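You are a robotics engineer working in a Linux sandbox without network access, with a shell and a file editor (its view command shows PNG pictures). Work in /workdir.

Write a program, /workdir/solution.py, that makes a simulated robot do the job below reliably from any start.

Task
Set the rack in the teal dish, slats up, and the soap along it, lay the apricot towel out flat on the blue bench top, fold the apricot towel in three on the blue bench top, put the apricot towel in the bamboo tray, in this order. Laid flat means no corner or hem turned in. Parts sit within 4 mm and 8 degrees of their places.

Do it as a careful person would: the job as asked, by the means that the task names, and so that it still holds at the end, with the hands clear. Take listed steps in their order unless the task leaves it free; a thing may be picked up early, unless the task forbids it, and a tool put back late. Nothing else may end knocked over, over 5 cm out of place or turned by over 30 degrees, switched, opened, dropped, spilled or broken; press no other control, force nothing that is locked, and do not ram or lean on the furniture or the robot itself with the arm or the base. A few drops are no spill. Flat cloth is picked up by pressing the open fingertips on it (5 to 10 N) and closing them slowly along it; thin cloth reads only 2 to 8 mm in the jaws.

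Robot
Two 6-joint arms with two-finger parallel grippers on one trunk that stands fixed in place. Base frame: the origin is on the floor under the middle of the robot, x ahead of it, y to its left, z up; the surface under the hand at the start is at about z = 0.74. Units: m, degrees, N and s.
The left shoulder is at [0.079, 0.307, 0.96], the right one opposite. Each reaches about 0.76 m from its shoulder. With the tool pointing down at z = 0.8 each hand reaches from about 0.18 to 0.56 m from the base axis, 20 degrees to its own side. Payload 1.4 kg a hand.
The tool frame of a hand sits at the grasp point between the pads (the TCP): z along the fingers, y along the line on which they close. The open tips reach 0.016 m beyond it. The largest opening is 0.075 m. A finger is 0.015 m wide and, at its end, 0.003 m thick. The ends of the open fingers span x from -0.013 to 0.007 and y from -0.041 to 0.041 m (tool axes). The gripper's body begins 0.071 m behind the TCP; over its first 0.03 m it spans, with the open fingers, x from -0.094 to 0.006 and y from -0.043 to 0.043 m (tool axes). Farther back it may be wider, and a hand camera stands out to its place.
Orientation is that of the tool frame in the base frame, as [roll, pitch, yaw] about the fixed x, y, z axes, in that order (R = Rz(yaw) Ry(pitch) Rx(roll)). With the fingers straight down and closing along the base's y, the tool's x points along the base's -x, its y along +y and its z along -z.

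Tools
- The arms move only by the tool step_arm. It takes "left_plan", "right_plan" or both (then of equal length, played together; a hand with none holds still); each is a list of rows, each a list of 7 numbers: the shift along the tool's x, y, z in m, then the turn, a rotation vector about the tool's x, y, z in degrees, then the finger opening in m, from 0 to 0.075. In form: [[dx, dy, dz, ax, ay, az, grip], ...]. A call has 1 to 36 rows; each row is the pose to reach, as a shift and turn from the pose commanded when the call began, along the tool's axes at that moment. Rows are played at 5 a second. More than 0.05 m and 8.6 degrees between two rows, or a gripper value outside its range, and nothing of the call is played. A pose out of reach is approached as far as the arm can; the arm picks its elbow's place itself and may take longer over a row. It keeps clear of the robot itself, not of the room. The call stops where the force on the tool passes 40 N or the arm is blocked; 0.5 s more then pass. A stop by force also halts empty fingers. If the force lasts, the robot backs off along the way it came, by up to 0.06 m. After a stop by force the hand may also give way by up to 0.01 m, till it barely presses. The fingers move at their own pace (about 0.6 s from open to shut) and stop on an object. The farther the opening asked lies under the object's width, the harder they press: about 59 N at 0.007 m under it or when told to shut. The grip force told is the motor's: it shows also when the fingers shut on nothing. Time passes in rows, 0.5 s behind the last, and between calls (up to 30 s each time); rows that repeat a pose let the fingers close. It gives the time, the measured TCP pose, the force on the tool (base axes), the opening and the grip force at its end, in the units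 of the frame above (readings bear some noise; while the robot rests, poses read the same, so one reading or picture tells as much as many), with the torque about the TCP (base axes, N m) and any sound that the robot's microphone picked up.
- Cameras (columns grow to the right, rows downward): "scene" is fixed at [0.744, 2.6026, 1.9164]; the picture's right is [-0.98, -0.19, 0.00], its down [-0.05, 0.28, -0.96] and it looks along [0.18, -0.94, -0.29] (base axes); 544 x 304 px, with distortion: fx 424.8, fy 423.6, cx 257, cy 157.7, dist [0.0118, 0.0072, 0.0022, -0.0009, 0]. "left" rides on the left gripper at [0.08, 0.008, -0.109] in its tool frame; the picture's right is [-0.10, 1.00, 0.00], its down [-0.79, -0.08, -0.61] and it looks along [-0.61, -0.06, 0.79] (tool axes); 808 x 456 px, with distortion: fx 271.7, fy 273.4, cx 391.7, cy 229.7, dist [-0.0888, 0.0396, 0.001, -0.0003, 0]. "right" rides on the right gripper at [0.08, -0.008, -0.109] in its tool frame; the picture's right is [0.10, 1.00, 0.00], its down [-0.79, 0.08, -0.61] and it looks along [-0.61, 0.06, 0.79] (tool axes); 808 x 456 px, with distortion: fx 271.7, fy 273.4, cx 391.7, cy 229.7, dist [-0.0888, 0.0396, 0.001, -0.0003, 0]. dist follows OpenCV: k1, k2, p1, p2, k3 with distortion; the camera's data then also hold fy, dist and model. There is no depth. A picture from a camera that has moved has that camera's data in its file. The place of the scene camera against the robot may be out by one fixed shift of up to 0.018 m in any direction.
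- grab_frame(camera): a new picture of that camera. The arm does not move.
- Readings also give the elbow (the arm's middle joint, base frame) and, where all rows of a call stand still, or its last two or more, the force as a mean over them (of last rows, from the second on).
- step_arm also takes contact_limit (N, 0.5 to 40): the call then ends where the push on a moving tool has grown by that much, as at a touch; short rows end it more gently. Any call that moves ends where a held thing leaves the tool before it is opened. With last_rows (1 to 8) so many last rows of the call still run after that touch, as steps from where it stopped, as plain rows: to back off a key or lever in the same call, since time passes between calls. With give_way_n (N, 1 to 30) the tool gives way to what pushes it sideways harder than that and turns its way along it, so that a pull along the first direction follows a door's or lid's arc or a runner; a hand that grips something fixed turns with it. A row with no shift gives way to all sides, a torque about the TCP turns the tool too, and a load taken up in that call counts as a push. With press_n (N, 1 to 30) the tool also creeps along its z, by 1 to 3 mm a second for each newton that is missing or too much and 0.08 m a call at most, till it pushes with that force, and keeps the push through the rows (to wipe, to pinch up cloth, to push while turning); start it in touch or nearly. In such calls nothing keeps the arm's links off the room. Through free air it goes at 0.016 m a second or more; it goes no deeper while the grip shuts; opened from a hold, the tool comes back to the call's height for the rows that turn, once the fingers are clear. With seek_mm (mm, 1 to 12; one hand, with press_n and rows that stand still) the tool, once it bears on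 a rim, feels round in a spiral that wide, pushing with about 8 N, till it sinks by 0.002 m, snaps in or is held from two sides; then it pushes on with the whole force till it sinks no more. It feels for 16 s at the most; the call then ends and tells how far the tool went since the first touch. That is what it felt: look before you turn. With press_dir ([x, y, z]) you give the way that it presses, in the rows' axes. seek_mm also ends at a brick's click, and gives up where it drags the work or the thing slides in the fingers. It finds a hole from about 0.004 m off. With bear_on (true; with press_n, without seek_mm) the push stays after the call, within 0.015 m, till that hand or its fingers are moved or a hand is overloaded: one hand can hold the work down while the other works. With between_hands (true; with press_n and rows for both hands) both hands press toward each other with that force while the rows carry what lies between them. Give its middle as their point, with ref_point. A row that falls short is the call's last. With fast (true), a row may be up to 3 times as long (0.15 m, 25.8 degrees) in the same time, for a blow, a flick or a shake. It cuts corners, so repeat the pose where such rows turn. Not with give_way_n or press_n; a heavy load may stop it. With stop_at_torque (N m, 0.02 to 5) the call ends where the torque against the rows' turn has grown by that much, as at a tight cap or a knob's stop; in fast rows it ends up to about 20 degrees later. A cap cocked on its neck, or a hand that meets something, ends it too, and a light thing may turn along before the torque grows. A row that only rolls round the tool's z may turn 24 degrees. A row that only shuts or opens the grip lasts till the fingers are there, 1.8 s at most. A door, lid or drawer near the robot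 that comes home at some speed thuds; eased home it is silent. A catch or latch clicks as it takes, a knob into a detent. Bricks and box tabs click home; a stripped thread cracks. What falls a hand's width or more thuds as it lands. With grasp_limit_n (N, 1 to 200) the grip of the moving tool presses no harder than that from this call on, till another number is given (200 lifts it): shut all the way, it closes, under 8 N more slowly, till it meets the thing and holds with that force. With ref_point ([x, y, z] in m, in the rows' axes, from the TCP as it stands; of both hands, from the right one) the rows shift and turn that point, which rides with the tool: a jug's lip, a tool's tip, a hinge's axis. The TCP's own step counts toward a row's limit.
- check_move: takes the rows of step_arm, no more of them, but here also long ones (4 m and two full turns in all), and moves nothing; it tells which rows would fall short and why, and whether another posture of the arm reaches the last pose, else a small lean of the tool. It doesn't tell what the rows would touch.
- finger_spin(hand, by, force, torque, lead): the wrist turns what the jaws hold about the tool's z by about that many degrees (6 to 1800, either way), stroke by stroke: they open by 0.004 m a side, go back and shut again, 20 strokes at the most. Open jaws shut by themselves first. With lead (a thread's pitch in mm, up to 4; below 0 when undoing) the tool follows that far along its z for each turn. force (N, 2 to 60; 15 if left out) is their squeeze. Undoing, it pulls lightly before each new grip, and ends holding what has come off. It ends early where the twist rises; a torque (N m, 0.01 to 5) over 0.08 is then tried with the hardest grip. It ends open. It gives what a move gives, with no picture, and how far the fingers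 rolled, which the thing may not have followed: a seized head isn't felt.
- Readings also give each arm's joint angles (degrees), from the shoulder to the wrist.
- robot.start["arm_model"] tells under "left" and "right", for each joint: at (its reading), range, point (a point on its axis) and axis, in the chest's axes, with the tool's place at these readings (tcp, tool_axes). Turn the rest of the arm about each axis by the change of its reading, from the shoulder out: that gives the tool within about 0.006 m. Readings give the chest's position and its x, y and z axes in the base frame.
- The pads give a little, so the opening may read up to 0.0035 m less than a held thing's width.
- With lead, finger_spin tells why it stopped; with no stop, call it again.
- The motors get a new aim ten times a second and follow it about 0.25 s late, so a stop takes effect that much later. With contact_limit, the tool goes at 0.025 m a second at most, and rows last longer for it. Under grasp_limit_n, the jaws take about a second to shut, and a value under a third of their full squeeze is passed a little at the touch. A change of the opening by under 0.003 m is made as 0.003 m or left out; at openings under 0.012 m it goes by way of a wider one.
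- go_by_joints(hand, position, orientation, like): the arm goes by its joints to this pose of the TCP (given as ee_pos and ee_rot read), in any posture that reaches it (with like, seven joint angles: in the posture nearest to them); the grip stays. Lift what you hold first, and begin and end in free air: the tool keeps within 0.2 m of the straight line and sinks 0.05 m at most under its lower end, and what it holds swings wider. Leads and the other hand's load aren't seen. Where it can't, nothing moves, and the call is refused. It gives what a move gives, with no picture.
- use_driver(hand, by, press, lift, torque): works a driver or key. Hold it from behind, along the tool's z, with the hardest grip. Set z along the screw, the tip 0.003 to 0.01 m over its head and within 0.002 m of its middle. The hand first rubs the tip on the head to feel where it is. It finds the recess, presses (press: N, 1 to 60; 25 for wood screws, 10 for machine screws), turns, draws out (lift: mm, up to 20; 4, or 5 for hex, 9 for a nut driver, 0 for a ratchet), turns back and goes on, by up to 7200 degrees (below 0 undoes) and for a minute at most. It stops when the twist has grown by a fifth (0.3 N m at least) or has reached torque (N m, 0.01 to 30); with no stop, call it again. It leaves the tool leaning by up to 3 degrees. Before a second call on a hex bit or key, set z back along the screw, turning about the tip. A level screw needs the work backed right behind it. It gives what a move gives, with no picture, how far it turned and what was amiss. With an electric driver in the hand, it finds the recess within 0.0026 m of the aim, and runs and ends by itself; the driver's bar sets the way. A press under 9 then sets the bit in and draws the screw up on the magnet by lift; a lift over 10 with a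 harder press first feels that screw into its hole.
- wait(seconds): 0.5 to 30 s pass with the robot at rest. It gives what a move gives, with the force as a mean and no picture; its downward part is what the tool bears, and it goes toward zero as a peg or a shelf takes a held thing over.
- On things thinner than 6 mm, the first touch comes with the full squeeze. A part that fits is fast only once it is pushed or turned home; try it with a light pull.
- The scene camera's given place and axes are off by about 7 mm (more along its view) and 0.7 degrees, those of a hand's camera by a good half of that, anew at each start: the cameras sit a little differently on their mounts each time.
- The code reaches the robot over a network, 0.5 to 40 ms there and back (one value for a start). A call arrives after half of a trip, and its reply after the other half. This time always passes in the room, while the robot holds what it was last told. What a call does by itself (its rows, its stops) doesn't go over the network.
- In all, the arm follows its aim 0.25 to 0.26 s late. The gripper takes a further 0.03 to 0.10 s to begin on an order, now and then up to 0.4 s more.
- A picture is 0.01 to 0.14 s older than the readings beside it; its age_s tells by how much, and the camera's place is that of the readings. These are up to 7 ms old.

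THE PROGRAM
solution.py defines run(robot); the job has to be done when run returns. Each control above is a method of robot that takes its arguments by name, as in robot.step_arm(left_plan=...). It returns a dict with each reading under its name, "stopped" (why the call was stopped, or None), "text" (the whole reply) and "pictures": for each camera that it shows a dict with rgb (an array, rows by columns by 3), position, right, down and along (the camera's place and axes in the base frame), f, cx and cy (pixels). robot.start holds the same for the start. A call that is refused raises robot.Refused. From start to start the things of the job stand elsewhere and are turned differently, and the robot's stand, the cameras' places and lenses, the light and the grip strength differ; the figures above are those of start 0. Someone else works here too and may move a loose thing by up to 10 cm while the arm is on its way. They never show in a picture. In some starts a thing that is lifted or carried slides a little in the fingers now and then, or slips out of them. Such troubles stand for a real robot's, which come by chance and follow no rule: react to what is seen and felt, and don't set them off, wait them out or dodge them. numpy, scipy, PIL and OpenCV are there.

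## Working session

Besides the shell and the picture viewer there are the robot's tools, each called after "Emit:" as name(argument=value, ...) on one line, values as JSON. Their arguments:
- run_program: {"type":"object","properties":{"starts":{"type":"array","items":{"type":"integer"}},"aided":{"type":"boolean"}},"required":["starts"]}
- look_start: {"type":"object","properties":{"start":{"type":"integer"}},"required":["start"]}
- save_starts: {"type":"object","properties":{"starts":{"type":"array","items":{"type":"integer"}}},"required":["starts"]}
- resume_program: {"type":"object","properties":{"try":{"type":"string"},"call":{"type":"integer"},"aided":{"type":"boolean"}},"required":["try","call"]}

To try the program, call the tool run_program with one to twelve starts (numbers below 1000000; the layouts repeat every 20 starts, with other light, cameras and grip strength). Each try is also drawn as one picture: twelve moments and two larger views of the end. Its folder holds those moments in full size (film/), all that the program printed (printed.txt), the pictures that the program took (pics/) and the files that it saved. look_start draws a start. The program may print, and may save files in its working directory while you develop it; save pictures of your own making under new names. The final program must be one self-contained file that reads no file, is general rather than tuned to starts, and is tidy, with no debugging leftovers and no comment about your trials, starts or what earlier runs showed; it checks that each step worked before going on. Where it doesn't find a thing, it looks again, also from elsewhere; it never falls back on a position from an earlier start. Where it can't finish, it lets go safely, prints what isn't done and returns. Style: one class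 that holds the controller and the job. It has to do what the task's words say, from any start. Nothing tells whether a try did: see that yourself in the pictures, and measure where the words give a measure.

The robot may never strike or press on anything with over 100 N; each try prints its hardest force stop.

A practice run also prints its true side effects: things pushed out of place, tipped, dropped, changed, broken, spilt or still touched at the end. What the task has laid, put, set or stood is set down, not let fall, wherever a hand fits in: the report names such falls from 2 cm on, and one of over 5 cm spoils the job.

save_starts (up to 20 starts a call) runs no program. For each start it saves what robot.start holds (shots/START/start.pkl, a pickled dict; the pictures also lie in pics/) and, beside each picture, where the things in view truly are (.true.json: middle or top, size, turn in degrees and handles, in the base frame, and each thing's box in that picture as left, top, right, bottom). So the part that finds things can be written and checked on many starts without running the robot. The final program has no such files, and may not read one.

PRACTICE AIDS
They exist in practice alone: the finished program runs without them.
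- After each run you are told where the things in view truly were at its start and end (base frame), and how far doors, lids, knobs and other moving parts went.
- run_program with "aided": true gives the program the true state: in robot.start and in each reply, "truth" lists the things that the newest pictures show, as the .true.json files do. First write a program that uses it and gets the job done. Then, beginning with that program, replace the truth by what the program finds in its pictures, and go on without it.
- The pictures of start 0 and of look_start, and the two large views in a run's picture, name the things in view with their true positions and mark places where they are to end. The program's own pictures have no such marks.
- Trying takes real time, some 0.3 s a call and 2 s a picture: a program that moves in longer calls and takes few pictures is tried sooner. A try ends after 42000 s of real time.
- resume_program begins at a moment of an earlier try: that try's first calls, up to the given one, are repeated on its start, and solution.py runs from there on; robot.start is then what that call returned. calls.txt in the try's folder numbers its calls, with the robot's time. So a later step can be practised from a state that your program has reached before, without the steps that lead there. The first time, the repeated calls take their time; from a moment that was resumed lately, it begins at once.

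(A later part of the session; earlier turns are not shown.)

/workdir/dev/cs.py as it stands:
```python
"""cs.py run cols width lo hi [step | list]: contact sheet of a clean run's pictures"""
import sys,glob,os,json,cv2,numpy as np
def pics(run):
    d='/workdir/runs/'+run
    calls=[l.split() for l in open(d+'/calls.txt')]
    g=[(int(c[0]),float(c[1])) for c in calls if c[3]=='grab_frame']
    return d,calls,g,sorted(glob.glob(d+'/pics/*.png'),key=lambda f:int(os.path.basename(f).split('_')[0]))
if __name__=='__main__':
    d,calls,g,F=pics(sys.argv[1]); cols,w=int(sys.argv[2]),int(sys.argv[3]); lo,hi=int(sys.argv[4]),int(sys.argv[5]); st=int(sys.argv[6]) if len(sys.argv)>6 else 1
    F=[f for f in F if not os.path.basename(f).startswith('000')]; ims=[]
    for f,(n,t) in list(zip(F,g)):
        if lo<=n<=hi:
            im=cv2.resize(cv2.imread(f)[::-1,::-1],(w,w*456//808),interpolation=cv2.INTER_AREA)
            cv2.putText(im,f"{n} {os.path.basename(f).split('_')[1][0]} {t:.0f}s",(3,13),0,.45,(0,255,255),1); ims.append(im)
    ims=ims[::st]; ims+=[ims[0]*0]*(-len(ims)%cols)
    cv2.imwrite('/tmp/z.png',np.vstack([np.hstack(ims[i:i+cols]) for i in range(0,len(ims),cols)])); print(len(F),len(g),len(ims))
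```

Emit:
run_program(starts=[702,704,705,706,707,708,709,711,713,715,716,719])

```text
start 702: the program ran to its end; ended at 509 s after 325 calls; force stops 0; side effects: none; picture: runs/065_start702/film.png
truly, at the start (base frame, m): teal soap dish middle [0.275, -0.086, 0.748], turned -85.0 degrees; slatted soap rack middle [0.271, -0.209, 0.751], turned -92.0 degrees; lavender guest soap middle [0.29, 0.054, 0.752], turned 110.0 degrees; apricot towel middle [0.328, -0.382, 0.76], its own corners [[0.225, -0.3, 0.769], [0.247, -0.479, 0.747], [0.423, -0.468, 0.782], [0.408, -0.279, 0.747]], 31% lying open; blue bench top top [0.528, 0.07, 0.74], turned -90.0 degrees; guest tray top [0.37, 0.478, 0.745], turned -85.0 degrees; towel basket middle [0.33, -0.382, 0.757], turned -83.0 degrees
truly, at the end (base frame, m): teal soap dish middle [0.275, -0.086, 0.748], turned -85.0 degrees; slatted soap rack middle [0.276, -0.086, 0.755], turned -87.0 degrees; lavender guest soap middle [0.276, -0.085, 0.778], turned 95.0 degrees; apricot towel middle [0.381, 0.467, 0.755], its own corners [[0.53, 0.508, 0.765], [0.278, 0.541, 0.748], [0.249, 0.407, 0.77], [0.508, 0.411, 0.77]], 37% lying open; blue bench top top [0.528, 0.07, 0.74], turned -90.0 degrees; guest tray top [0.37, 0.478, 0.745], turned -85.0 degrees; towel basket middle [0.33, -0.382, 0.757], turned -83.0 degrees; bamboo tray middle [0.37, 0.478, 0.75], turned -85.0 degrees

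start 704: the program ran to its end; ended at 441 s after 254 calls; force stops 0; side effects: none; picture: runs/065_start704/film.png
truly, at the start (base frame, m): teal soap dish middle [0.328, -0.144, 0.748], turned 9.0 degrees; slatted soap rack middle [0.308, -0.255, 0.751], turned -71.0 degrees; lavender guest soap middle [0.298, -0.041, 0.752], turned 63.0 degrees; apricot towel middle [0.363, -0.432, 0.76], its own corners [[0.274, -0.334, 0.769], [0.268, -0.514, 0.747], [0.443, -0.531, 0.782], [0.458, -0.342, 0.747]], 31% lying open; blue bench top top [0.578, 0.02, 0.74], turned -90.0 degrees; guest tray top [0.419, 0.404, 0.745], turned -95.0 degrees; towel basket middle [0.365, -0.432, 0.757], turned -92.0 degrees
truly, at the end (base frame, m): teal soap dish middle [0.328, -0.144, 0.748], turned 9.0 degrees; slatted soap rack middle [0.328, -0.145, 0.755], turned 10.0 degrees; lavender guest soap middle [0.328, -0.146, 0.778], turned 9.0 degrees; apricot towel middle [0.411, 0.4, 0.754], its own corners [[0.543, 0.458, 0.748], [0.283, 0.484, 0.748], [0.282, 0.348, 0.758], [0.543, 0.324, 0.766]], 35% lying open; blue bench top top [0.578, 0.02, 0.74], turned -90.0 degrees; guest tray top [0.419, 0.404, 0.745], turned -95.0 degrees; towel basket middle [0.365, -0.432, 0.757], turned -92.0 degrees; bamboo tray middle [0.419, 0.404, 0.75], turned -95.0 degrees

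start 705: the program ran to its end; ended at 3010 s after 1725 calls; force stops 0; side effects: towel basket was pushed out of place; picture: runs/065_start705/film.png
truly, at the start (base frame, m): teal soap dish middle [0.446, 0.018, 0.748], turned -78.0 degrees; slatted soap rack middle [0.386, -0.11, 0.751], turned -95.0 degrees; lavender guest soap middle [0.418, 0.133, 0.752], turned -7.0 degrees; apricot towel middle [0.573, -0.253, 0.76], its own corners [[0.508, -0.139, 0.769], [0.462, -0.313, 0.747], [0.629, -0.368, 0.782], [0.685, -0.187, 0.747]], 31% lying open; blue bench top top [0.678, 0.17, 0.74], turned -90.0 degrees; guest tray top [0.529, 0.512, 0.745], turned -97.0 degrees; towel basket middle [0.575, -0.254, 0.757], turned -105.0 degrees; bamboo tray middle [0.529, 0.512, 0.75], turned -97.0 degrees
truly, at the end (base frame, m): teal soap dish middle [0.446, 0.018, 0.748], turned -77.0 degrees; slatted soap rack middle [0.447, 0.019, 0.755], turned -77.0 degrees; lavender guest soap middle [0.43, 0.044, 0.778], turned -81.0 degrees; apricot towel middle [0.709, 0.16, 0.747], its own corners [[0.765, 0.421, 0.744], [0.57, 0.269, 0.744], [0.717, -0.083, 0.752], [0.593, 0.047, 0.743]], 62% lying open; blue bench top top [0.678, 0.17, 0.74], turned -90.0 degrees; guest tray top [0.529, 0.512, 0.745], turned -97.0 degrees; bamboo tray middle [0.529, 0.512, 0.75], turned -97.0 degrees; towel basket middle [0.482, -0.114, 0.773], turned -133.0 degrees
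Stopped: the towel would not lie flat. Not done: the towel laid flat, the towel folded, the towel in the tray.

start 706: the program ran to its end; ended at 523 s after 324 calls; force stops 0; side effects: none; picture: runs/065_start706/film.png
truly, at the start (base frame, m): teal soap dish middle [0.337, -0.116, 0.748], turned 12.0 degrees; slatted soap rack middle [0.307, -0.271, 0.751], turned -137.0 degrees; lavender guest soap middle [0.303, 0.044, 0.752], turned 62.0 degrees; apricot towel middle [0.512, -0.345, 0.76], its own corners [[0.381, -0.328, 0.769], [0.493, -0.47, 0.747], [0.637, -0.369, 0.782], [0.526, -0.215, 0.747]], 32% lying open; blue bench top top [0.578, 0.02, 0.74], turned -90.0 degrees; guest tray top [0.435, 0.388, 0.745], turned -89.0 degrees; bamboo tray middle [0.435, 0.388, 0.75], turned -89.0 degrees; towel basket middle [0.513, -0.344, 0.757], turned -52.0 degrees
truly, at the end (base frame, m): teal soap dish middle [0.337, -0.116, 0.748], turned 12.0 degrees; slatted soap rack middle [0.338, -0.117, 0.755], turned -168.0 degrees; lavender guest soap middle [0.337, -0.117, 0.778], turned 12.0 degrees; apricot towel middle [0.434, 0.383, 0.755], its own corners [[0.302, 0.339, 0.748], [0.56, 0.302, 0.753], [0.542, 0.411, 0.748], [0.33, 0.447, 0.748]], 37% lying open; blue bench top top [0.578, 0.02, 0.74], turned -90.0 degrees; guest tray top [0.435, 0.388, 0.745], turned -89.0 degrees; bamboo tray middle [0.435, 0.388, 0.75], turned -89.0 degrees; towel basket middle [0.513, -0.344, 0.757], turned -52.0 degrees

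start 707: the program ran to its end; ended at 498 s after 313 calls; force stops 0; side effects: none; picture: runs/065_start707/film.png
truly, at the start (base frame, m): teal soap dish middle [0.423, -0.034, 0.748], turned -88.0 degrees; slatted soap rack middle [0.422, -0.153, 0.751], turned 151.0 degrees; lavender guest soap middle [0.438, 0.134, 0.752], turned 132.0 degrees; apricot towel middle [0.521, -0.329, 0.76], its own corners [[0.439, -0.226, 0.769], [0.42, -0.405, 0.747], [0.593, -0.435, 0.782], [0.622, -0.247, 0.747]], 31% lying open; blue bench top top [0.678, 0.12, 0.74], turned -90.0 degrees; guest tray top [0.542, 0.451, 0.745], turned -90.0 degrees; towel basket middle [0.523, -0.33, 0.757], turned -96.0 degrees
truly, at the end (base frame, m): teal soap dish middle [0.423, -0.034, 0.748], turned -88.0 degrees; slatted soap rack middle [0.422, -0.034, 0.755], turned -89.0 degrees; lavender guest soap middle [0.421, -0.033, 0.778], turned 92.0 degrees; apricot towel middle [0.549, 0.439, 0.755], its own corners [[0.689, 0.374, 0.771], [0.429, 0.354, 0.751], [0.43, 0.522, 0.754], [0.684, 0.51, 0.75]], 37% lying open; blue bench top top [0.678, 0.12, 0.74], turned -90.0 degrees; guest tray top [0.542, 0.451, 0.745], turned -90.0 degrees; towel basket middle [0.523, -0.33, 0.757], turned -96.0 degrees; bamboo tray middle [0.542, 0.451, 0.75], turned -90.0 degrees

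start 708: the program ran to its end; ended at 978 s after 570 calls; force stops 0; side effects: none; picture: runs/065_start708/film.png
truly, at the start (base frame, m): teal soap dish middle [0.404, -0.127, 0.748], turned -80.0 degrees; slatted soap rack middle [0.401, -0.27, 0.751], turned -75.0 degrees; lavender guest soap middle [0.417, 0.038, 0.752], turned -66.0 degrees; apricot towel middle [0.505, -0.445, 0.76], its own corners [[0.408, -0.356, 0.769], [0.418, -0.536, 0.747], [0.594, -0.537, 0.782], [0.592, -0.347, 0.747]], 30% lying open; blue bench top top [0.678, 0.02, 0.74], turned -90.0 degrees; guest tray top [0.53, 0.359, 0.745], turned -86.0 degrees; bamboo tray middle [0.53, 0.359, 0.75], turned -86.0 degrees; towel basket middle [0.507, -0.445, 0.757], turned -87.0 degrees
truly, at the end (base frame, m): teal soap dish middle [0.404, -0.127, 0.748], turned -80.0 degrees; slatted soap rack middle [0.404, -0.127, 0.755], turned 101.0 degrees; lavender guest soap middle [0.405, -0.127, 0.778], turned -80.0 degrees; apricot towel middle [0.523, 0.351, 0.754], its own corners [[0.408, 0.399, 0.748], [0.639, 0.426, 0.748], [0.633, 0.269, 0.75], [0.388, 0.29, 0.749]], 38% lying open; blue bench top top [0.678, 0.02, 0.74], turned -90.0 degrees; guest tray top [0.53, 0.359, 0.745], turned -86.0 degrees; towel basket middle [0.507, -0.445, 0.757], turned -87.0 degrees; bamboo tray middle [0.53, 0.359, 0.75], turned -86.0 degrees

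start 709: the program ran to its end; ended at 635 s after 379 calls; force stops 0; side effects: none; picture: runs/065_start709/film.png
truly, at the start (base frame, m): teal soap dish middle [0.348, -0.137, 0.748], turned -114.0 degrees; slatted soap rack middle [0.359, -0.252, 0.751], turned -176.0 degrees; lavender guest soap middle [0.352, 0.005, 0.752], turned 96.0 degrees; apricot towel middle [0.419, -0.434, 0.76], its own corners [[0.351, -0.321, 0.769], [0.31, -0.497, 0.747], [0.479, -0.547, 0.782], [0.529, -0.364, 0.747]], 31% lying open; guest tray top [0.474, 0.36, 0.745], turned -98.0 degrees; bamboo tray middle [0.474, 0.36, 0.75], turned -98.0 degrees; towel basket middle [0.421, -0.434, 0.757], turned -103.0 degrees
truly, at the end (base frame, m): teal soap dish middle [0.348, -0.137, 0.748], turned -114.0 degrees; slatted soap rack middle [0.348, -0.139, 0.755], turned -113.0 degrees; lavender guest soap middle [0.348, -0.139, 0.778], turned 66.0 degrees; apricot towel middle [0.468, 0.351, 0.755], its own corners [[0.321, 0.311, 0.764], [0.578, 0.258, 0.771], [0.614, 0.383, 0.748], [0.354, 0.437, 0.749]], 36% lying open; blue bench top top [0.628, 0.02, 0.74], turned -90.0 degrees; guest tray top [0.474, 0.36, 0.745], turned -98.0 degrees; towel basket middle [0.421, -0.434, 0.757], turned -103.0 degrees; bamboo tray middle [0.474, 0.36, 0.75], turned -98.0 degrees

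start 711: the program ran to its end; ended at 608 s after 411 calls; force stops 0; side effects: none; picture: runs/065_start711/film.png
truly, at the start (base frame, m): teal soap dish middle [0.431, 0.084, 0.748], turned 41.0 degrees; slatted soap rack middle [0.416, -0.059, 0.751], turned 56.0 degrees; lavender guest soap middle [0.392, 0.199, 0.752], turned 64.0 degrees; apricot towel middle [0.481, -0.249, 0.76], its own corners [[0.397, -0.148, 0.769], [0.382, -0.328, 0.747], [0.556, -0.353, 0.782], [0.58, -0.164, 0.747]], 31% lying open; blue bench top top [0.678, 0.22, 0.74], turned -90.0 degrees; guest tray top [0.532, 0.622, 0.745], turned -89.0 degrees; towel basket middle [0.483, -0.25, 0.757], turned -95.0 degrees
truly, at the end (base frame, m): teal soap dish middle [0.431, 0.084, 0.748], turned 41.0 degrees; slatted soap rack middle [0.43, 0.083, 0.755], turned 40.0 degrees; lavender guest soap middle [0.43, 0.084, 0.778], turned 42.0 degrees; apricot towel middle [0.533, 0.616, 0.754], its own corners [[0.399, 0.541, 0.77], [0.663, 0.566, 0.764], [0.668, 0.664, 0.748], [0.41, 0.672, 0.748]], 38% lying open; blue bench top top [0.678, 0.22, 0.74], turned -90.0 degrees; guest tray top [0.532, 0.622, 0.745], turned -89.0 degrees; towel basket middle [0.483, -0.25, 0.757], turned -95.0 degrees; bamboo tray middle [0.532, 0.622, 0.75], turned -89.0 degrees

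start 713: the program ran to its end; ended at 1044 s after 639 calls; force stops 0; side effects: none; picture: runs/065_start713/film.png
truly, at the start (base frame, m): teal soap dish middle [0.446, 0.017, 0.748], turned -115.0 degrees; slatted soap rack middle [0.422, -0.111, 0.751], turned -101.0 degrees; lavender guest soap middle [0.403, 0.165, 0.752], turned 28.0 degrees; apricot towel middle [0.517, -0.284, 0.76], its own corners [[0.433, -0.182, 0.769], [0.418, -0.362, 0.747], [0.592, -0.387, 0.782], [0.616, -0.199, 0.747]], 32% lying open; blue bench top top [0.678, 0.17, 0.74], turned -90.0 degrees; guest tray top [0.511, 0.501, 0.745], turned -89.0 degrees; towel basket middle [0.519, -0.284, 0.757], turned -95.0 degrees; bamboo tray middle [0.511, 0.501, 0.75], turned -89.0 degrees
truly, at the end (base frame, m): teal soap dish middle [0.446, 0.017, 0.748], turned -115.0 degrees; slatted soap rack middle [0.446, 0.018, 0.755], turned -114.0 degrees; lavender guest soap middle [0.446, 0.016, 0.778], turned -115.0 degrees; apricot towel middle [0.512, 0.493, 0.754], its own corners [[0.4, 0.588, 0.752], [0.658, 0.558, 0.748], [0.628, 0.418, 0.759], [0.368, 0.447, 0.76]], 36% lying open; blue bench top top [0.678, 0.17, 0.74], turned -90.0 degrees; guest tray top [0.511, 0.501, 0.745], turned -89.0 degrees; bamboo tray middle [0.511, 0.501, 0.75], turned -89.0 degrees; towel basket middle [0.519, -0.284, 0.757], turned -95.0 degrees

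start 715: the program ran to its end; ended at 699 s after 432 calls; force stops 0; side effects: none; picture: runs/065_start715/film.png
truly, at the start (base frame, m): teal soap dish middle [0.446, -0.112, 0.748], turned -163.0 degrees; slatted soap rack middle [0.419, -0.248, 0.751], turned -66.0 degrees; lavender guest soap middle [0.4, -0.003, 0.752], turned -18.0 degrees; apricot towel middle [0.479, -0.44, 0.76], its own corners [[0.388, -0.346, 0.769], [0.387, -0.526, 0.747], [0.563, -0.537, 0.782], [0.571, -0.347, 0.747]], 31% lying open; blue bench top top [0.678, 0.02, 0.74], turned -90.0 degrees; guest tray top [0.523, 0.386, 0.745], turned -86.0 degrees; towel basket middle [0.482, -0.44, 0.757], turned -90.0 degrees
truly, at the end (base frame, m): teal soap dish middle [0.446, -0.112, 0.748], turned -163.0 degrees; slatted soap rack middle [0.446, -0.113, 0.755], turned 18.0 degrees; lavender guest soap middle [0.445, -0.113, 0.778], turned 17.0 degrees; apricot towel middle [0.52, 0.378, 0.754], its own corners [[0.408, 0.468, 0.749], [0.667, 0.452, 0.75], [0.629, 0.305, 0.759], [0.384, 0.325, 0.748]], 37% lying open; blue bench top top [0.678, 0.02, 0.74], turned -90.0 degrees; guest tray top [0.523, 0.386, 0.745], turned -86.0 degrees; towel basket middle [0.482, -0.44, 0.757], turned -90.0 degrees; bamboo tray middle [0.523, 0.386, 0.75], turned -86.0 degrees

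start 716: the program ran to its end; ended at 422 s after 257 calls; force stops 0; side effects: none; picture: runs/065_start716/film.png
truly, at the start (base frame, m): teal soap dish middle [0.425, 0.071, 0.748], turned -166.0 degrees; slatted soap rack middle [0.421, -0.135, 0.751], turned 114.0 degrees; lavender guest soap middle [0.422, 0.184, 0.752], turned -92.0 degrees; apricot towel middle [0.594, -0.265, 0.76], its own corners [[0.485, -0.192, 0.769], [0.522, -0.369, 0.747], [0.696, -0.343, 0.782], [0.665, -0.156, 0.747]], 31% lying open; blue bench top top [0.678, 0.17, 0.74], turned -90.0 degrees; guest tray top [0.515, 0.531, 0.745], turned -93.0 degrees; bamboo tray middle [0.515, 0.531, 0.75], turned -93.0 degrees
truly, at the end (base frame, m): teal soap dish middle [0.425, 0.071, 0.748], turned -166.0 degrees; slatted soap rack middle [0.426, 0.072, 0.755], turned -165.0 degrees; lavender guest soap middle [0.423, 0.071, 0.778], turned 14.0 degrees; apricot towel middle [0.514, 0.523, 0.756], its own corners [[0.371, 0.471, 0.76], [0.631, 0.432, 0.777], [0.654, 0.555, 0.748], [0.391, 0.58, 0.748]], 36% lying open; blue bench top top [0.678, 0.17, 0.74], turned -90.0 degrees; guest tray top [0.515, 0.531, 0.745], turned -93.0 degrees; bamboo tray middle [0.515, 0.531, 0.75], turned -93.0 degrees; towel basket middle [0.597, -0.268, 0.757], turned -79.0 degrees

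start 719: the program ran to its end; ended at 667 s after 417 calls; force stops 0; side effects: none; picture: runs/065_start719/film.png
truly, at the start (base frame, m): teal soap dish middle [0.436, 0.048, 0.748], turned -112.0 degrees; slatted soap rack middle [0.41, -0.111, 0.751], turned 78.0 degrees; lavender guest soap middle [0.439, 0.161, 0.752], turned 177.0 degrees; apricot towel middle [0.48, -0.293, 0.76], its own corners [[0.378, -0.211, 0.769], [0.399, -0.39, 0.747], [0.575, -0.38, 0.782], [0.56, -0.19, 0.747]], 31% lying open; guest tray top [0.535, 0.554, 0.745], turned -86.0 degrees; towel basket middle [0.482, -0.293, 0.757], turned -83.0 degrees; bamboo tray middle [0.535, 0.554, 0.75], turned -86.0 degrees
truly, at the end (base frame, m): teal soap dish middle [0.436, 0.048, 0.748], turned -111.0 degrees; slatted soap rack middle [0.435, 0.049, 0.755], turned 70.0 degrees; lavender guest soap middle [0.435, 0.048, 0.778], turned 69.0 degrees; apricot towel middle [0.536, 0.548, 0.755], its own corners [[0.655, 0.449, 0.761], [0.396, 0.481, 0.762], [0.411, 0.614, 0.748], [0.671, 0.613, 0.748]], 37% lying open; blue bench top top [0.678, 0.17, 0.74], turned -90.0 degrees; guest tray top [0.535, 0.554, 0.745], turned -86.0 degrees; towel basket middle [0.482, -0.293, 0.757], turned -83.0 degrees; bamboo tray middle [0.535, 0.554, 0.75], turned -86.0 degrees
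```

```bash
cd /workdir; cmp solution.py dev/clean65.py && echo same; ls runs/065_start705 | head; cat runs/065_start705/printed.txt | tail; cat dev/rp.py; cat dev/tl.py; cat /tmp/v2.py
```

```text
same
calls.txt
film
film.png
pics
printed.txt
solution.py
Stopped: the towel would not lie flat. Not done: the towel laid flat, the towel folded, the towel in the tray.
"""vision-only replay of a clean run: writes p*.pkl like the harness does, so that relook.load works"""
import sys,pickle,json,glob,os
sys.path.insert(0,'/workdir/dev')
from core import *
from cs import pics
from multiprocessing import Pool
class R:
    def grab_frame(s,camera): return {'pictures':{camera:s.pic}}
def go(run):
    d,calls,g,F=pics(run); F=[f for f in F if not os.path.basename(f).startswith('000')]
    r=R(); r.start=pickle.load(open('/workdir/shots/%s/start.pkl'%run.split('start')[1],'rb')); r.start.pop('truth',None); J=BenchJob(r)
    def feed(f):
        h=os.path.basename(f)[:-4].split('_')[1]; p=json.load(open(f[:-3]+'json')); p['rgb']=cv2.imread(f)[...,::-1].copy(); r.pic=p
        A=J.picture_axes(p)@J.mount[h][1].T
        J.reading[h+'_ee_pos']=np.array(p['position'])-A@J.mount[h][0]; J.reading[h+'_ee_rot']=Rotation.from_matrix(A).as_euler('xyz',degrees=True); return h
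    J.place_bench([J.take_view(feed(f)) for f in F[:2]])
    for i,f in enumerate(F[2:]):
        h=feed(f); n=g[i+2][0]
        if i==6: J.on_bench-={'rack','soap'}; J.tips_known=set(HANDS)
        if 'basket' in J.on_bench and i>6 and 'basket' in J.found and np.linalg.norm((J.tip(h)-J.thing('basket')[0])[:2])<.06 and J.tip(h)[2]<.85 and h=='right': last=True
        else: last=False
        before={k:pickle.loads(pickle.dumps(v)) for k,v in J.__dict__.items() if k not in('robot','reading')}
        before['reading']={k:v for k,v in J.reading.items() if k not in('pictures','text')}
        J.look(h)
        if last: J.on_bench.discard('basket')
        pickle.dump(dict(pic=r.pic,cam=h,job=before,truth={}),open(f'{d}/p{n:03d}_{h}.pkl','wb'))
    return run,J.thing('dish')[0].round(3),J.thing('tray')[0].round(3)
if __name__=='__main__':
    for x in Pool(2).imap(go,[os.path.basename(d) for d in sorted(glob.glob('/workdir/runs/'+sys.argv[1]))]): print(*x,flush=True)
"""tl.py glob: timeline of inspections of clean runs, with top views -> /tmp/tl_RUN_n.png"""
from relook import *
from cs import pics
import os
from multiprocessing import Pool
def top(J,views,mid,h,half=(.19,.28),res=.002):
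    X,Y=np.meshgrid(mid[0]+np.arange(half[0],-half[0],-res),mid[1]+np.arange(half[1],-half[1],-res),indexing='ij')
    P=np.c_[X.ravel(),Y.ravel(),np.full(X.size,TOP+h)]; out=np.zeros((X.size,3)); best=np.zeros(X.size)
    for v in views:
        px=J.project(v,P).reshape(*X.shape,2); c=J.sample(v.relative,px).reshape(-1,3)*[140,165,185]
        ok=((px>2)&(px<[805,453])).all(2).ravel()&(J.sample(v.mask['gripper'].astype(np.float32),px).ravel()<.5)
        w=ok*np.linalg.norm(P-v.place,axis=1)**-3; out[w>best]=c[w>best]; best=np.maximum(best,w)
    return out.reshape(*X.shape,3).clip(0,255).astype(np.uint8)
def go(run):
    d,calls,g,F=pics(run); T=dict(g); H={a[0]:os.path.basename(f)[:-4].split('_')[1][0] for a,f in zip(g,F[3:])}; out=[]; ims=[]
    for n in sorted(T):
        if n<15: continue
        if [H.get(n+k) for k in (0,1,3,4)]==list('lrlr'):
            L=[load(run,n+k) for k in (0,1,3,4)]; J=L[-1][0]; V=[l[1] for l in L]; w=J.measure(J.chart(V)); 
            if w is None: out.append(f'{n} {T[n]:.0f}s none'); continue
            fl=J.lies_flat(w,.94); f=J.measure(J.chart(V,.012)) if w.area<.06 else None
            s=f'{n} {T[n]:.0f}s '+('span %.3f depth %.3f fill %.2f folded %s'%(f.span,f.depth,f.area/f.span/f.depth,J.is_folded(f)) if f else 'share %.3f span %.3f depth %.3f diag %.3f curl %.3f flat %s'%(w.area/np.prod(TOWEL),w.span,w.depth,w.diagonal,J.curl(w),fl))
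            out.append(s); im=top(J,V,w.middle,.012 if f else .003); tag=('F+' if J.is_folded(f) else 'F-') if f else '%.3f%s'%(w.area/np.prod(TOWEL),'+' if fl else '-')
        elif [H.get(n+k) for k in (0,2,4)]==list('lll') and n+6 not in T:
            L=[load(run,n+k) for k in (0,2,4)]; J=L[-1][0]; V=[l[1] for l in L]
            if V[0].tool[0][1]<.25 or V[0].tool[0][2]<.9: continue
            f=J.measure(J.chart(V,.018))
            if f is None: out.append(f'{n} tray none'); continue
            o=max(J.distance('tray',c) for c in f.corners.values())
            out.append(f'{n} {T[n]:.0f}s TRAY span %.3f depth %.3f fill %.2f folded %s out %.3f'%(f.span,f.depth,f.area/f.span/f.depth,J.is_folded(f),o)); im=top(J,V,J.thing('tray')[0],.018); tag='T+' if J.is_folded(f) and o<.008 else 'T-'
        else: continue
        im=np.ascontiguousarray(im[...,::-1]); cv2.putText(im,f'{run[-3:]} {n} {T[n]:.0f}s {tag}',(3,13),0,.45,(0,0,0),3); cv2.putText(im,f'{run[-3:]} {n} {T[n]:.0f}s {tag}',(3,13),0,.45,(0,255,255),1); ims.append(im[:190,:280])
    return run,out,ims
if __name__=='__main__':
    A=[]
    for run,out,ims in Pool(2).imap(go,[os.path.basename(d) for d in sorted(glob.glob('/workdir/runs/'+sys.argv[1]))]):
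        print(run); print('\n'.join('   '+o for o in out)); A+=ims
    for k in range(0,len(A),49):
        ims=A[k:k+49]; ims+=[ims[0]*0]*(-len(ims)%7); cv2.imwrite(f'/tmp/z{k//49}.png',np.vstack([np.hstack(ims[i:i+7]) for i in range(0,len(ims),7)]))
from tl import *
ims=[]
for d in sorted(glob.glob('/workdir/runs/'+sys.argv[1])):
    run=os.path.basename(d); d,calls,g,F=pics(run); N=[a[0] for a in g]; last=-9
    pos={a[0]:(json.load(open(f[:-3]+'json'))['position'],'left' in f) for a,f in zip(g,F[3:])} if (json:=__import__('json')) else 0
    for n in N:
        if n>100 and n-last>8 and all(n+k in pos and pos[n+k][1] and pos[n+k][0][1]>.25 and pos[n+k][0][2]>1.0 for k in (0,2,4)):
            Q=[load(run,n+k) for k in (0,2,4)]; J=Q[-1][0]; V=[q[1] for q in Q]; f=J.measure(J.chart(V,.018))
            if V[0].tool[0][1]<.25 or f is None: continue
            last=n; o=max(J.distance('tray',c) for c in f.corners.values()); p,R=J.thing('tray'); R=rot(2,wrap(heading(R[:,0]),180))
            im=np.ascontiguousarray(top(J,V,p,.018,(.19,.15),.001)[...,::-1]); e=(f.middle-p)@R
            cv2.putText(im,f'{run[-3:]} {n} {f.span:.3f} {f.depth:.3f} out {o*1e3:.0f}',(3,13),0,.45,(0,0,0),1)
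            cv2.putText(im,f'off {e[0]*1e3:.0f} {e[1]*1e3:.0f} yaw {wrap(heading(f.ahead)-heading(R[:,0]),90):.0f}',(3,372),0,.45,(0,0,0),1); ims.append(im[:380,:300])
ims+=[ims[0]*0]*(-len(ims)%6); cv2.imwrite('/tmp/z.png',np.vstack([np.hstack(ims[i:i+6]) for i in range(0,len(ims),6)]))
```

Emit:
save_starts(starts=[702,704,705,706,707,708,709,711,713,715,716,719])

```text
shots/702: start.pkl, pics/000_scene.true.json, pics/000_right.true.json, pics/000_left.true.json
shots/704: start.pkl, pics/000_scene.true.json, pics/000_right.true.json, pics/000_left.true.json
shots/705: start.pkl, pics/000_scene.true.json, pics/000_right.true.json, pics/000_left.true.json
shots/706: start.pkl, pics/000_scene.true.json, pics/000_right.true.json, pics/000_left.true.json
shots/707: start.pkl, pics/000_scene.true.json, pics/000_right.true.json, pics/000_left.true.json
shots/708: start.pkl, pics/000_scene.true.json, pics/000_right.true.json, pics/000_left.true.json
shots/709: start.pkl, pics/000_scene.true.json, pics/000_right.true.json, pics/000_left.true.json
shots/711: start.pkl, pics/000_scene.true.json, pics/000_right.true.json, pics/000_left.true.json
shots/713: start.pkl, pics/000_scene.true.json, pics/000_right.true.json, pics/000_left.true.json
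shots/715: start.pkl, pics/000_scene.true.json, pics/000_right.true.json, pics/000_left.true.json
shots/716: start.pkl, pics/000_scene.true.json, pics/000_right.true.json, pics/000_left.true.json
shots/719: start.pkl, pics/000_scene.true.json, pics/000_right.true.json, pics/000_left.true.json
```

View /workdir/runs/065_start705/film.png

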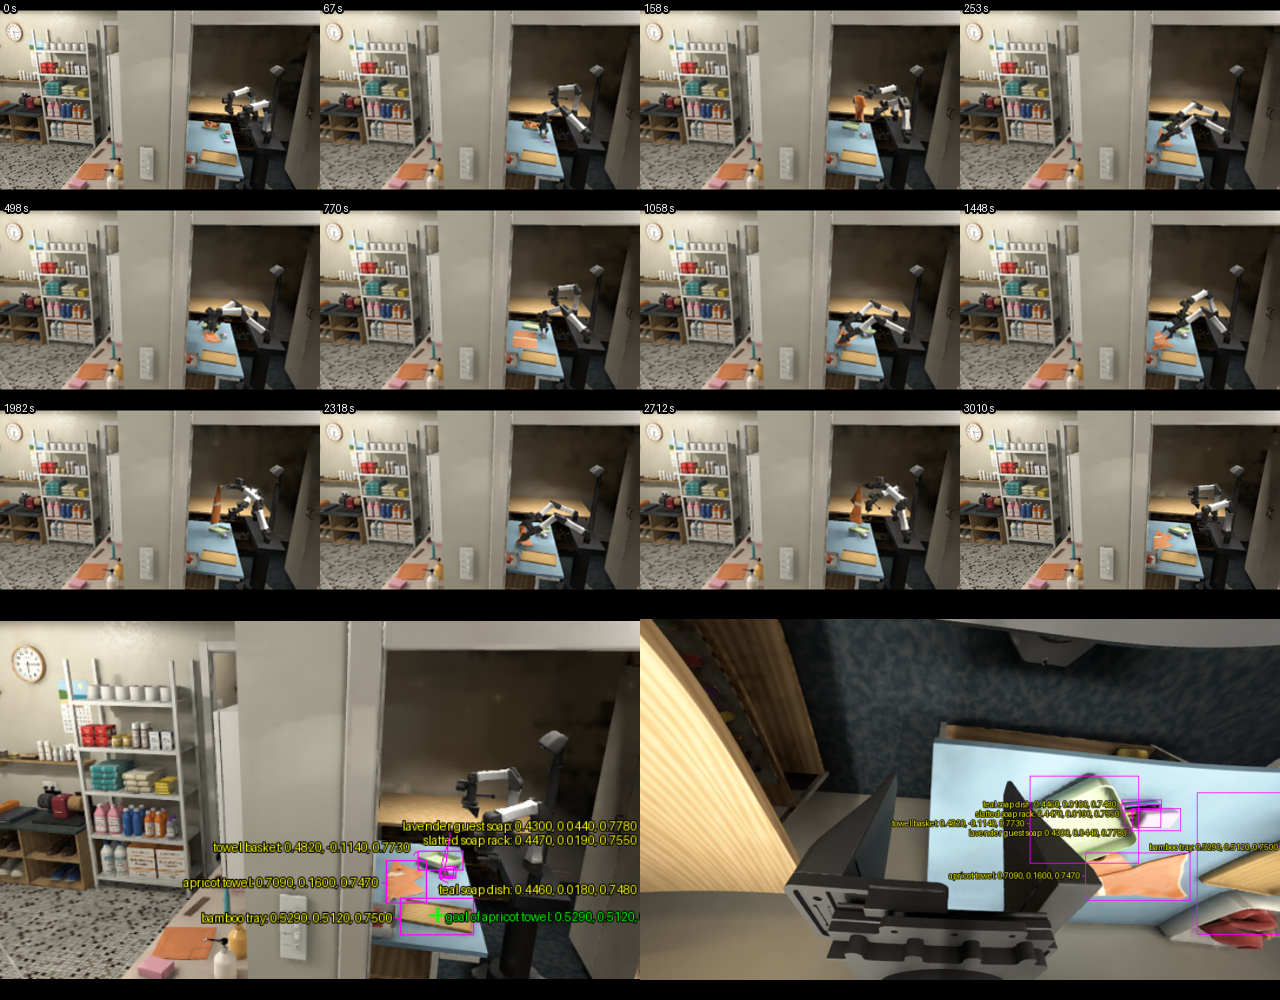

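```bash
cd /workdir/dev; export PYTHONPATH=$PYTHONPATH:.:/tmp; nproc; time python3 rp.py '065_*' 2>&1 | tail -14
```

```text
2
065_start702 [ 0.275 -0.083  0.74 ] [0.365 0.481 0.74 ]
065_start704 [ 0.314 -0.145  0.74 ] [0.409 0.399 0.74 ]
065_start705 [0.455 0.024 0.74 ] [0.529 0.519 0.74 ]
065_start706 [ 0.335 -0.115  0.74 ] [0.436 0.385 0.74 ]
065_start707 [ 0.425 -0.028  0.74 ] [0.538 0.458 0.74 ]
065_start708 [ 0.406 -0.126  0.74 ] [0.526 0.363 0.74 ]
065_start709 [ 0.35  -0.136  0.74 ] [0.471 0.362 0.74 ]
065_start711 [0.421 0.081 0.74 ] [0.519 0.621 0.74 ]
065_start713 [0.446 0.019 0.74 ] [0.508 0.504 0.74 ]
065_start715 [ 0.445 -0.111  0.74 ] [0.525 0.384 0.74 ]
065_start716 [0.42  0.072 0.74 ] [0.508 0.532 0.74 ]
065_start719 [0.441 0.047 0.74 ] [0.539 0.552 0.74 ]
real	0m58.756s
user	1m38.253s
sys	0m9.078s
```

```bash
cd /workdir; ls runs/065_start705/film; sed -n 60,130p runs/065_start705/calls.txt | cut -c1-200; grep -n "basket" solution.py
```

```text
00_0s.png
01_67s.png
02_158s.png
03_253s.png
04_498s.png
05_770s.png
06_1058s.png
07_1448s.png
08_1982s.png
09_2318s.png
10_2712s.png
11_3010s.png
60 56.9 s step_arm
61 59.5 s step_arm
62 60.4 s step_arm
63 61.3 s step_arm
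64 62.0 s step_arm
65 62.0 s grab_frame
66 63.0 s step_arm
67 63.8 s step_arm
68 64.5 s step_arm
69 65.2 s step_arm
70 65.9 s step_arm
71 66.7 s step_arm
72 67.4 s step_arm
73 67.4 s grab_frame
74 68.6 s step_arm
75 70.5 s step_arm
76 70.5 s grab_frame
77 71.4 s step_arm
78 74.0 s step_arm
79 75.1 s step_arm
80 75.1 s grab_frame
81 76.3 s step_arm
82 77.5 s step_arm
83 78.2 s step_arm
84 78.9 s step_arm
85 79.7 s step_arm
86 80.4 s step_arm
87 82.9 s step_arm
88 83.9 s step_arm
89 86.7 s step_arm
90 86.7 s grab_frame
91 87.7 s step_arm
92 87.7 s grab_frame
93 88.5 s step_arm
94 89.2 s step_arm
95 89.9 s step_arm
96 90.6 s step_arm
97 91.4 s step_arm
98 92.1 s step_arm
99 92.8 s step_arm
100 92.8 s grab_frame
101 94.2 s step_arm
102 96.1 s step_arm
103 96.1 s grab_frame
104 96.9 s step_arm
105 99.7 s step_arm
106 103.0 s step_arm
107 103.0 s grab_frame
108 104.2 s step_arm
109 106.3 s step_arm
110 109.1 s step_arm
111 110.2 s step_arm
112 118.0 s step_arm
113 119.4 s step_arm
114 122.3 s step_arm
115 122.3 s grab_frame
116 125.1 s step_arm
117 125.1 s grab_frame
118 126.7 s step_arm
119 126.7 s grab_frame
120 128.3 s step_arm
121 128.3 s grab_frame
122 129.7 s step_arm
123 129.7 s grab_frame
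124 131.3 s step_arm
125 131.3 s grab_frame
126 132.5 s step_arm
127 132.5 s grab_frame
128 134.5 s step_arm
129 136.2 s step_arm
130 137.7 s step_arm
39:        "soap": (0.07, 0.044, 0.024), "tray": (0.329, 0.209, 0.02), "basket": (0.2, 0.2, 0.035)}
42:STANDING = {"dish": 0.052, "tray": 0.02, "basket": 0.036}  # heights of what the towel has to keep off
54:        "tray": slice(36, 39), "rack": slice(39, 42), "soap": slice(42, 45), "basket": slice(45, 48)}
58:EDGE_NOISE = {"bench": 8.0, "tray": 8.0, "basket": 12.0, "dish": 3.5, "rack": 3.5, "soap": 3.5}  # px
123:    "basket": np.vstack([rounded(0.2, 0.2, 0.016, z) for z in (0.0, 0.035)]),
146:        self.on_bench = {"dish", "tray", "basket", "rack", "soap"}
466:            "basket": (red > 0.0) & (red < 0.19) & (blue < -0.17) & (blue < -0.06 - red) & (g > 0.3),
475:        view.mask["basket"] &= ~view.mask["wood or towel"]
478:        view.mask["basket"] &= cv2.resize(coarse, rows.shape[::-1], interpolation=cv2.INTER_NEAREST) > 0
481:                         "basket": g - b, "towel": r - b}
495:        pixels = pixels[::6 if name in ("bench", "tray", "basket") else max(2, len(pixels) // 130)]
605:        gap = {"rack": 7, "dish": 41, "basket": 41}.get(name, 1)
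729:        view.bench = self.outline(view, "bench", bench, ~np.any([view.mask[name] for name in ("towel", "wood", "basket", "gripper")], 0))
750:                seen[name] = (match.rays, np.r_[match.pose[0][:2] * 1000, before + wrap(yaw - before, 90 if name == "basket" else 180)])
1115:        """Height of what stands on the bench within a margin of a point; of the basket and the tray, their rims."""
1213:    def take_from_basket(self):
1214:        """Pinch the towel up out of its basket, off its middle so that one corner will hang lowest."""
1216:        if "basket" not in self.found:
1217:            self.find("basket", hand)
1220:            place, axes = self.thing("basket")
1230:            if np.linalg.norm(self.thing("basket")[0] - place) > 0.012:
1234:                self.on_bench.discard("basket")
1351:        beside_basket = (self.distance("basket", points) < 0.02).reshape(shape)
1375:        return SimpleNamespace(views=views, origin=origin, cloth=cloth, bare=((votes < 0) | beside_basket) & (cloth == 0),
1467:                   (("dish", 0.027, 12), ("tray", 0.018, 12), ("basket", 0.018, 12), ("basket", 0.045, 0.9)))
1605:                  and min(abs(self.distance(name, p)) for name in ("tray", "basket")) > 0.035]
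1757:            elif "basket" in self.on_bench:
1758:                self.take_from_basket()
1759:                self.on_bench.discard("basket")
```

```bash
cd /workdir/dev; export PYTHONPATH=$PYTHONPATH:.:/tmp; (time python3 tl.py '065_start7[01][1-46-9]') 2>&1 | tail -90; python3 - <<'E'
import shutil,glob
for f in glob.glob('/tmp/z[01].png'): shutil.copy(f,f.replace('/z','/za'))
E
```

```text
065_start702
   212 286s span 0.444 depth 0.149 fill 0.80 folded False
   258 385s share 0.993 span 0.438 depth 0.280 diag 0.509 curl 0.004 flat True
   294 451s span 0.283 depth 0.162 fill 0.95 folded True
065_start704
   137 206s span 0.412 depth 0.128 fill 0.78 folded False
   183 302s share 0.995 span 0.438 depth 0.280 diag 0.509 curl 0.004 flat True
   219 370s span 0.281 depth 0.156 fill 0.97 folded True
065_start706
   221 324s share 0.964 span 0.427 depth 0.269 diag 0.491 curl 0.000 flat False
   248 383s share 0.975 span 0.428 depth 0.272 diag 0.494 curl 0.002 flat True
   293 466s span 0.285 depth 0.166 fill 0.95 folded True
065_start707
   195 283s share 0.756 span 0.436 depth 0.221 diag 0.464 curl 0.005 flat False
   242 374s share 0.987 span 0.432 depth 0.270 diag 0.506 curl 0.001 flat True
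   282 442s span 0.286 depth 0.163 fill 0.96 folded True
065_start708
   266 419s span 0.395 depth 0.223 fill 0.65 folded False
   319 511s span 0.435 depth 0.181 fill 0.76 folded False
   335 542s span 0.431 depth 0.164 fill 0.80 folded False
   414 685s share 0.942 span 0.418 depth 0.270 diag 0.467 curl 0.002 flat False
   442 749s share 1.005 span 0.440 depth 0.271 diag 0.508 curl 0.003 flat True
   461 774s TRAY span 0.400 depth 0.196 fill 0.76 folded False out 0.549
   469 783s share 1.009 span 0.442 depth 0.272 diag 0.504 curl 0.002 flat True
   497 842s share 0.990 span 0.432 depth 0.272 diag 0.499 curl 0.004 flat True
   514 866s TRAY span 0.369 depth 0.171 fill 0.80 folded False out 0.492
   535 908s span 0.283 depth 0.168 fill 0.95 folded True
065_start709
   159 207s span 0.383 depth 0.169 fill 0.74 folded False
   205 300s share 0.608 span 0.413 depth 0.215 diag 0.434 curl 0.001 flat False
   266 410s span 0.420 depth 0.159 fill 0.78 folded False
   312 512s share 0.979 span 0.433 depth 0.271 diag 0.496 curl 0.003 flat True
   348 578s span 0.283 depth 0.157 fill 0.95 folded True
065_start711
   295 386s span 0.402 depth 0.206 fill 0.68 folded False
   341 476s share 0.998 span 0.441 depth 0.276 diag 0.509 curl 0.003 flat True
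   379 546s span 0.284 depth 0.155 fill 0.97 folded True
   405 599s TRAY span 0.170 depth 0.275 fill 0.93 folded True out -0.001
065_start713
   169 231s share 0.561 span 0.431 depth 0.166 diag 0.433 curl 0.002 flat False
   306 438s span 0.217 depth 0.181 fill 0.83 folded False
   362 544s span 0.402 depth 0.123 fill 0.82 folded False
   457 701s span 0.400 depth 0.158 fill 0.79 folded False
   498 770s span 0.437 depth 0.122 fill 0.83 folded False
   570 910s share 0.989 span 0.439 depth 0.277 diag 0.509 curl 0.002 flat True
   608 982s span 0.283 depth 0.157 fill 0.97 folded True
   633 1034s TRAY span 0.148 depth 0.269 fill 0.96 folded True out -0.022
065_start716
   139 200s share 0.518 span 0.421 depth 0.185 diag 0.337 curl 0.004 flat False
   186 289s share 0.998 span 0.438 depth 0.280 diag 0.512 curl 0.002 flat True
   226 360s span 0.285 depth 0.156 fill 0.97 folded True
   251 413s TRAY span 0.173 depth 0.267 fill 0.94 folded True out -0.022
065_start719
   181 237s span 0.417 depth 0.154 fill 0.81 folded False
   300 445s span 0.410 depth 0.125 fill 0.79 folded False
   346 533s share 0.995 span 0.436 depth 0.270 diag 0.510 curl 0.002 flat True
   386 608s span 0.283 depth 0.153 fill 0.95 folded True
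   411 657s TRAY span 0.154 depth 0.272 fill 0.96 folded True out 0.001

real	0m37.361s
user	1m12.791s
sys	0m0.656s
```

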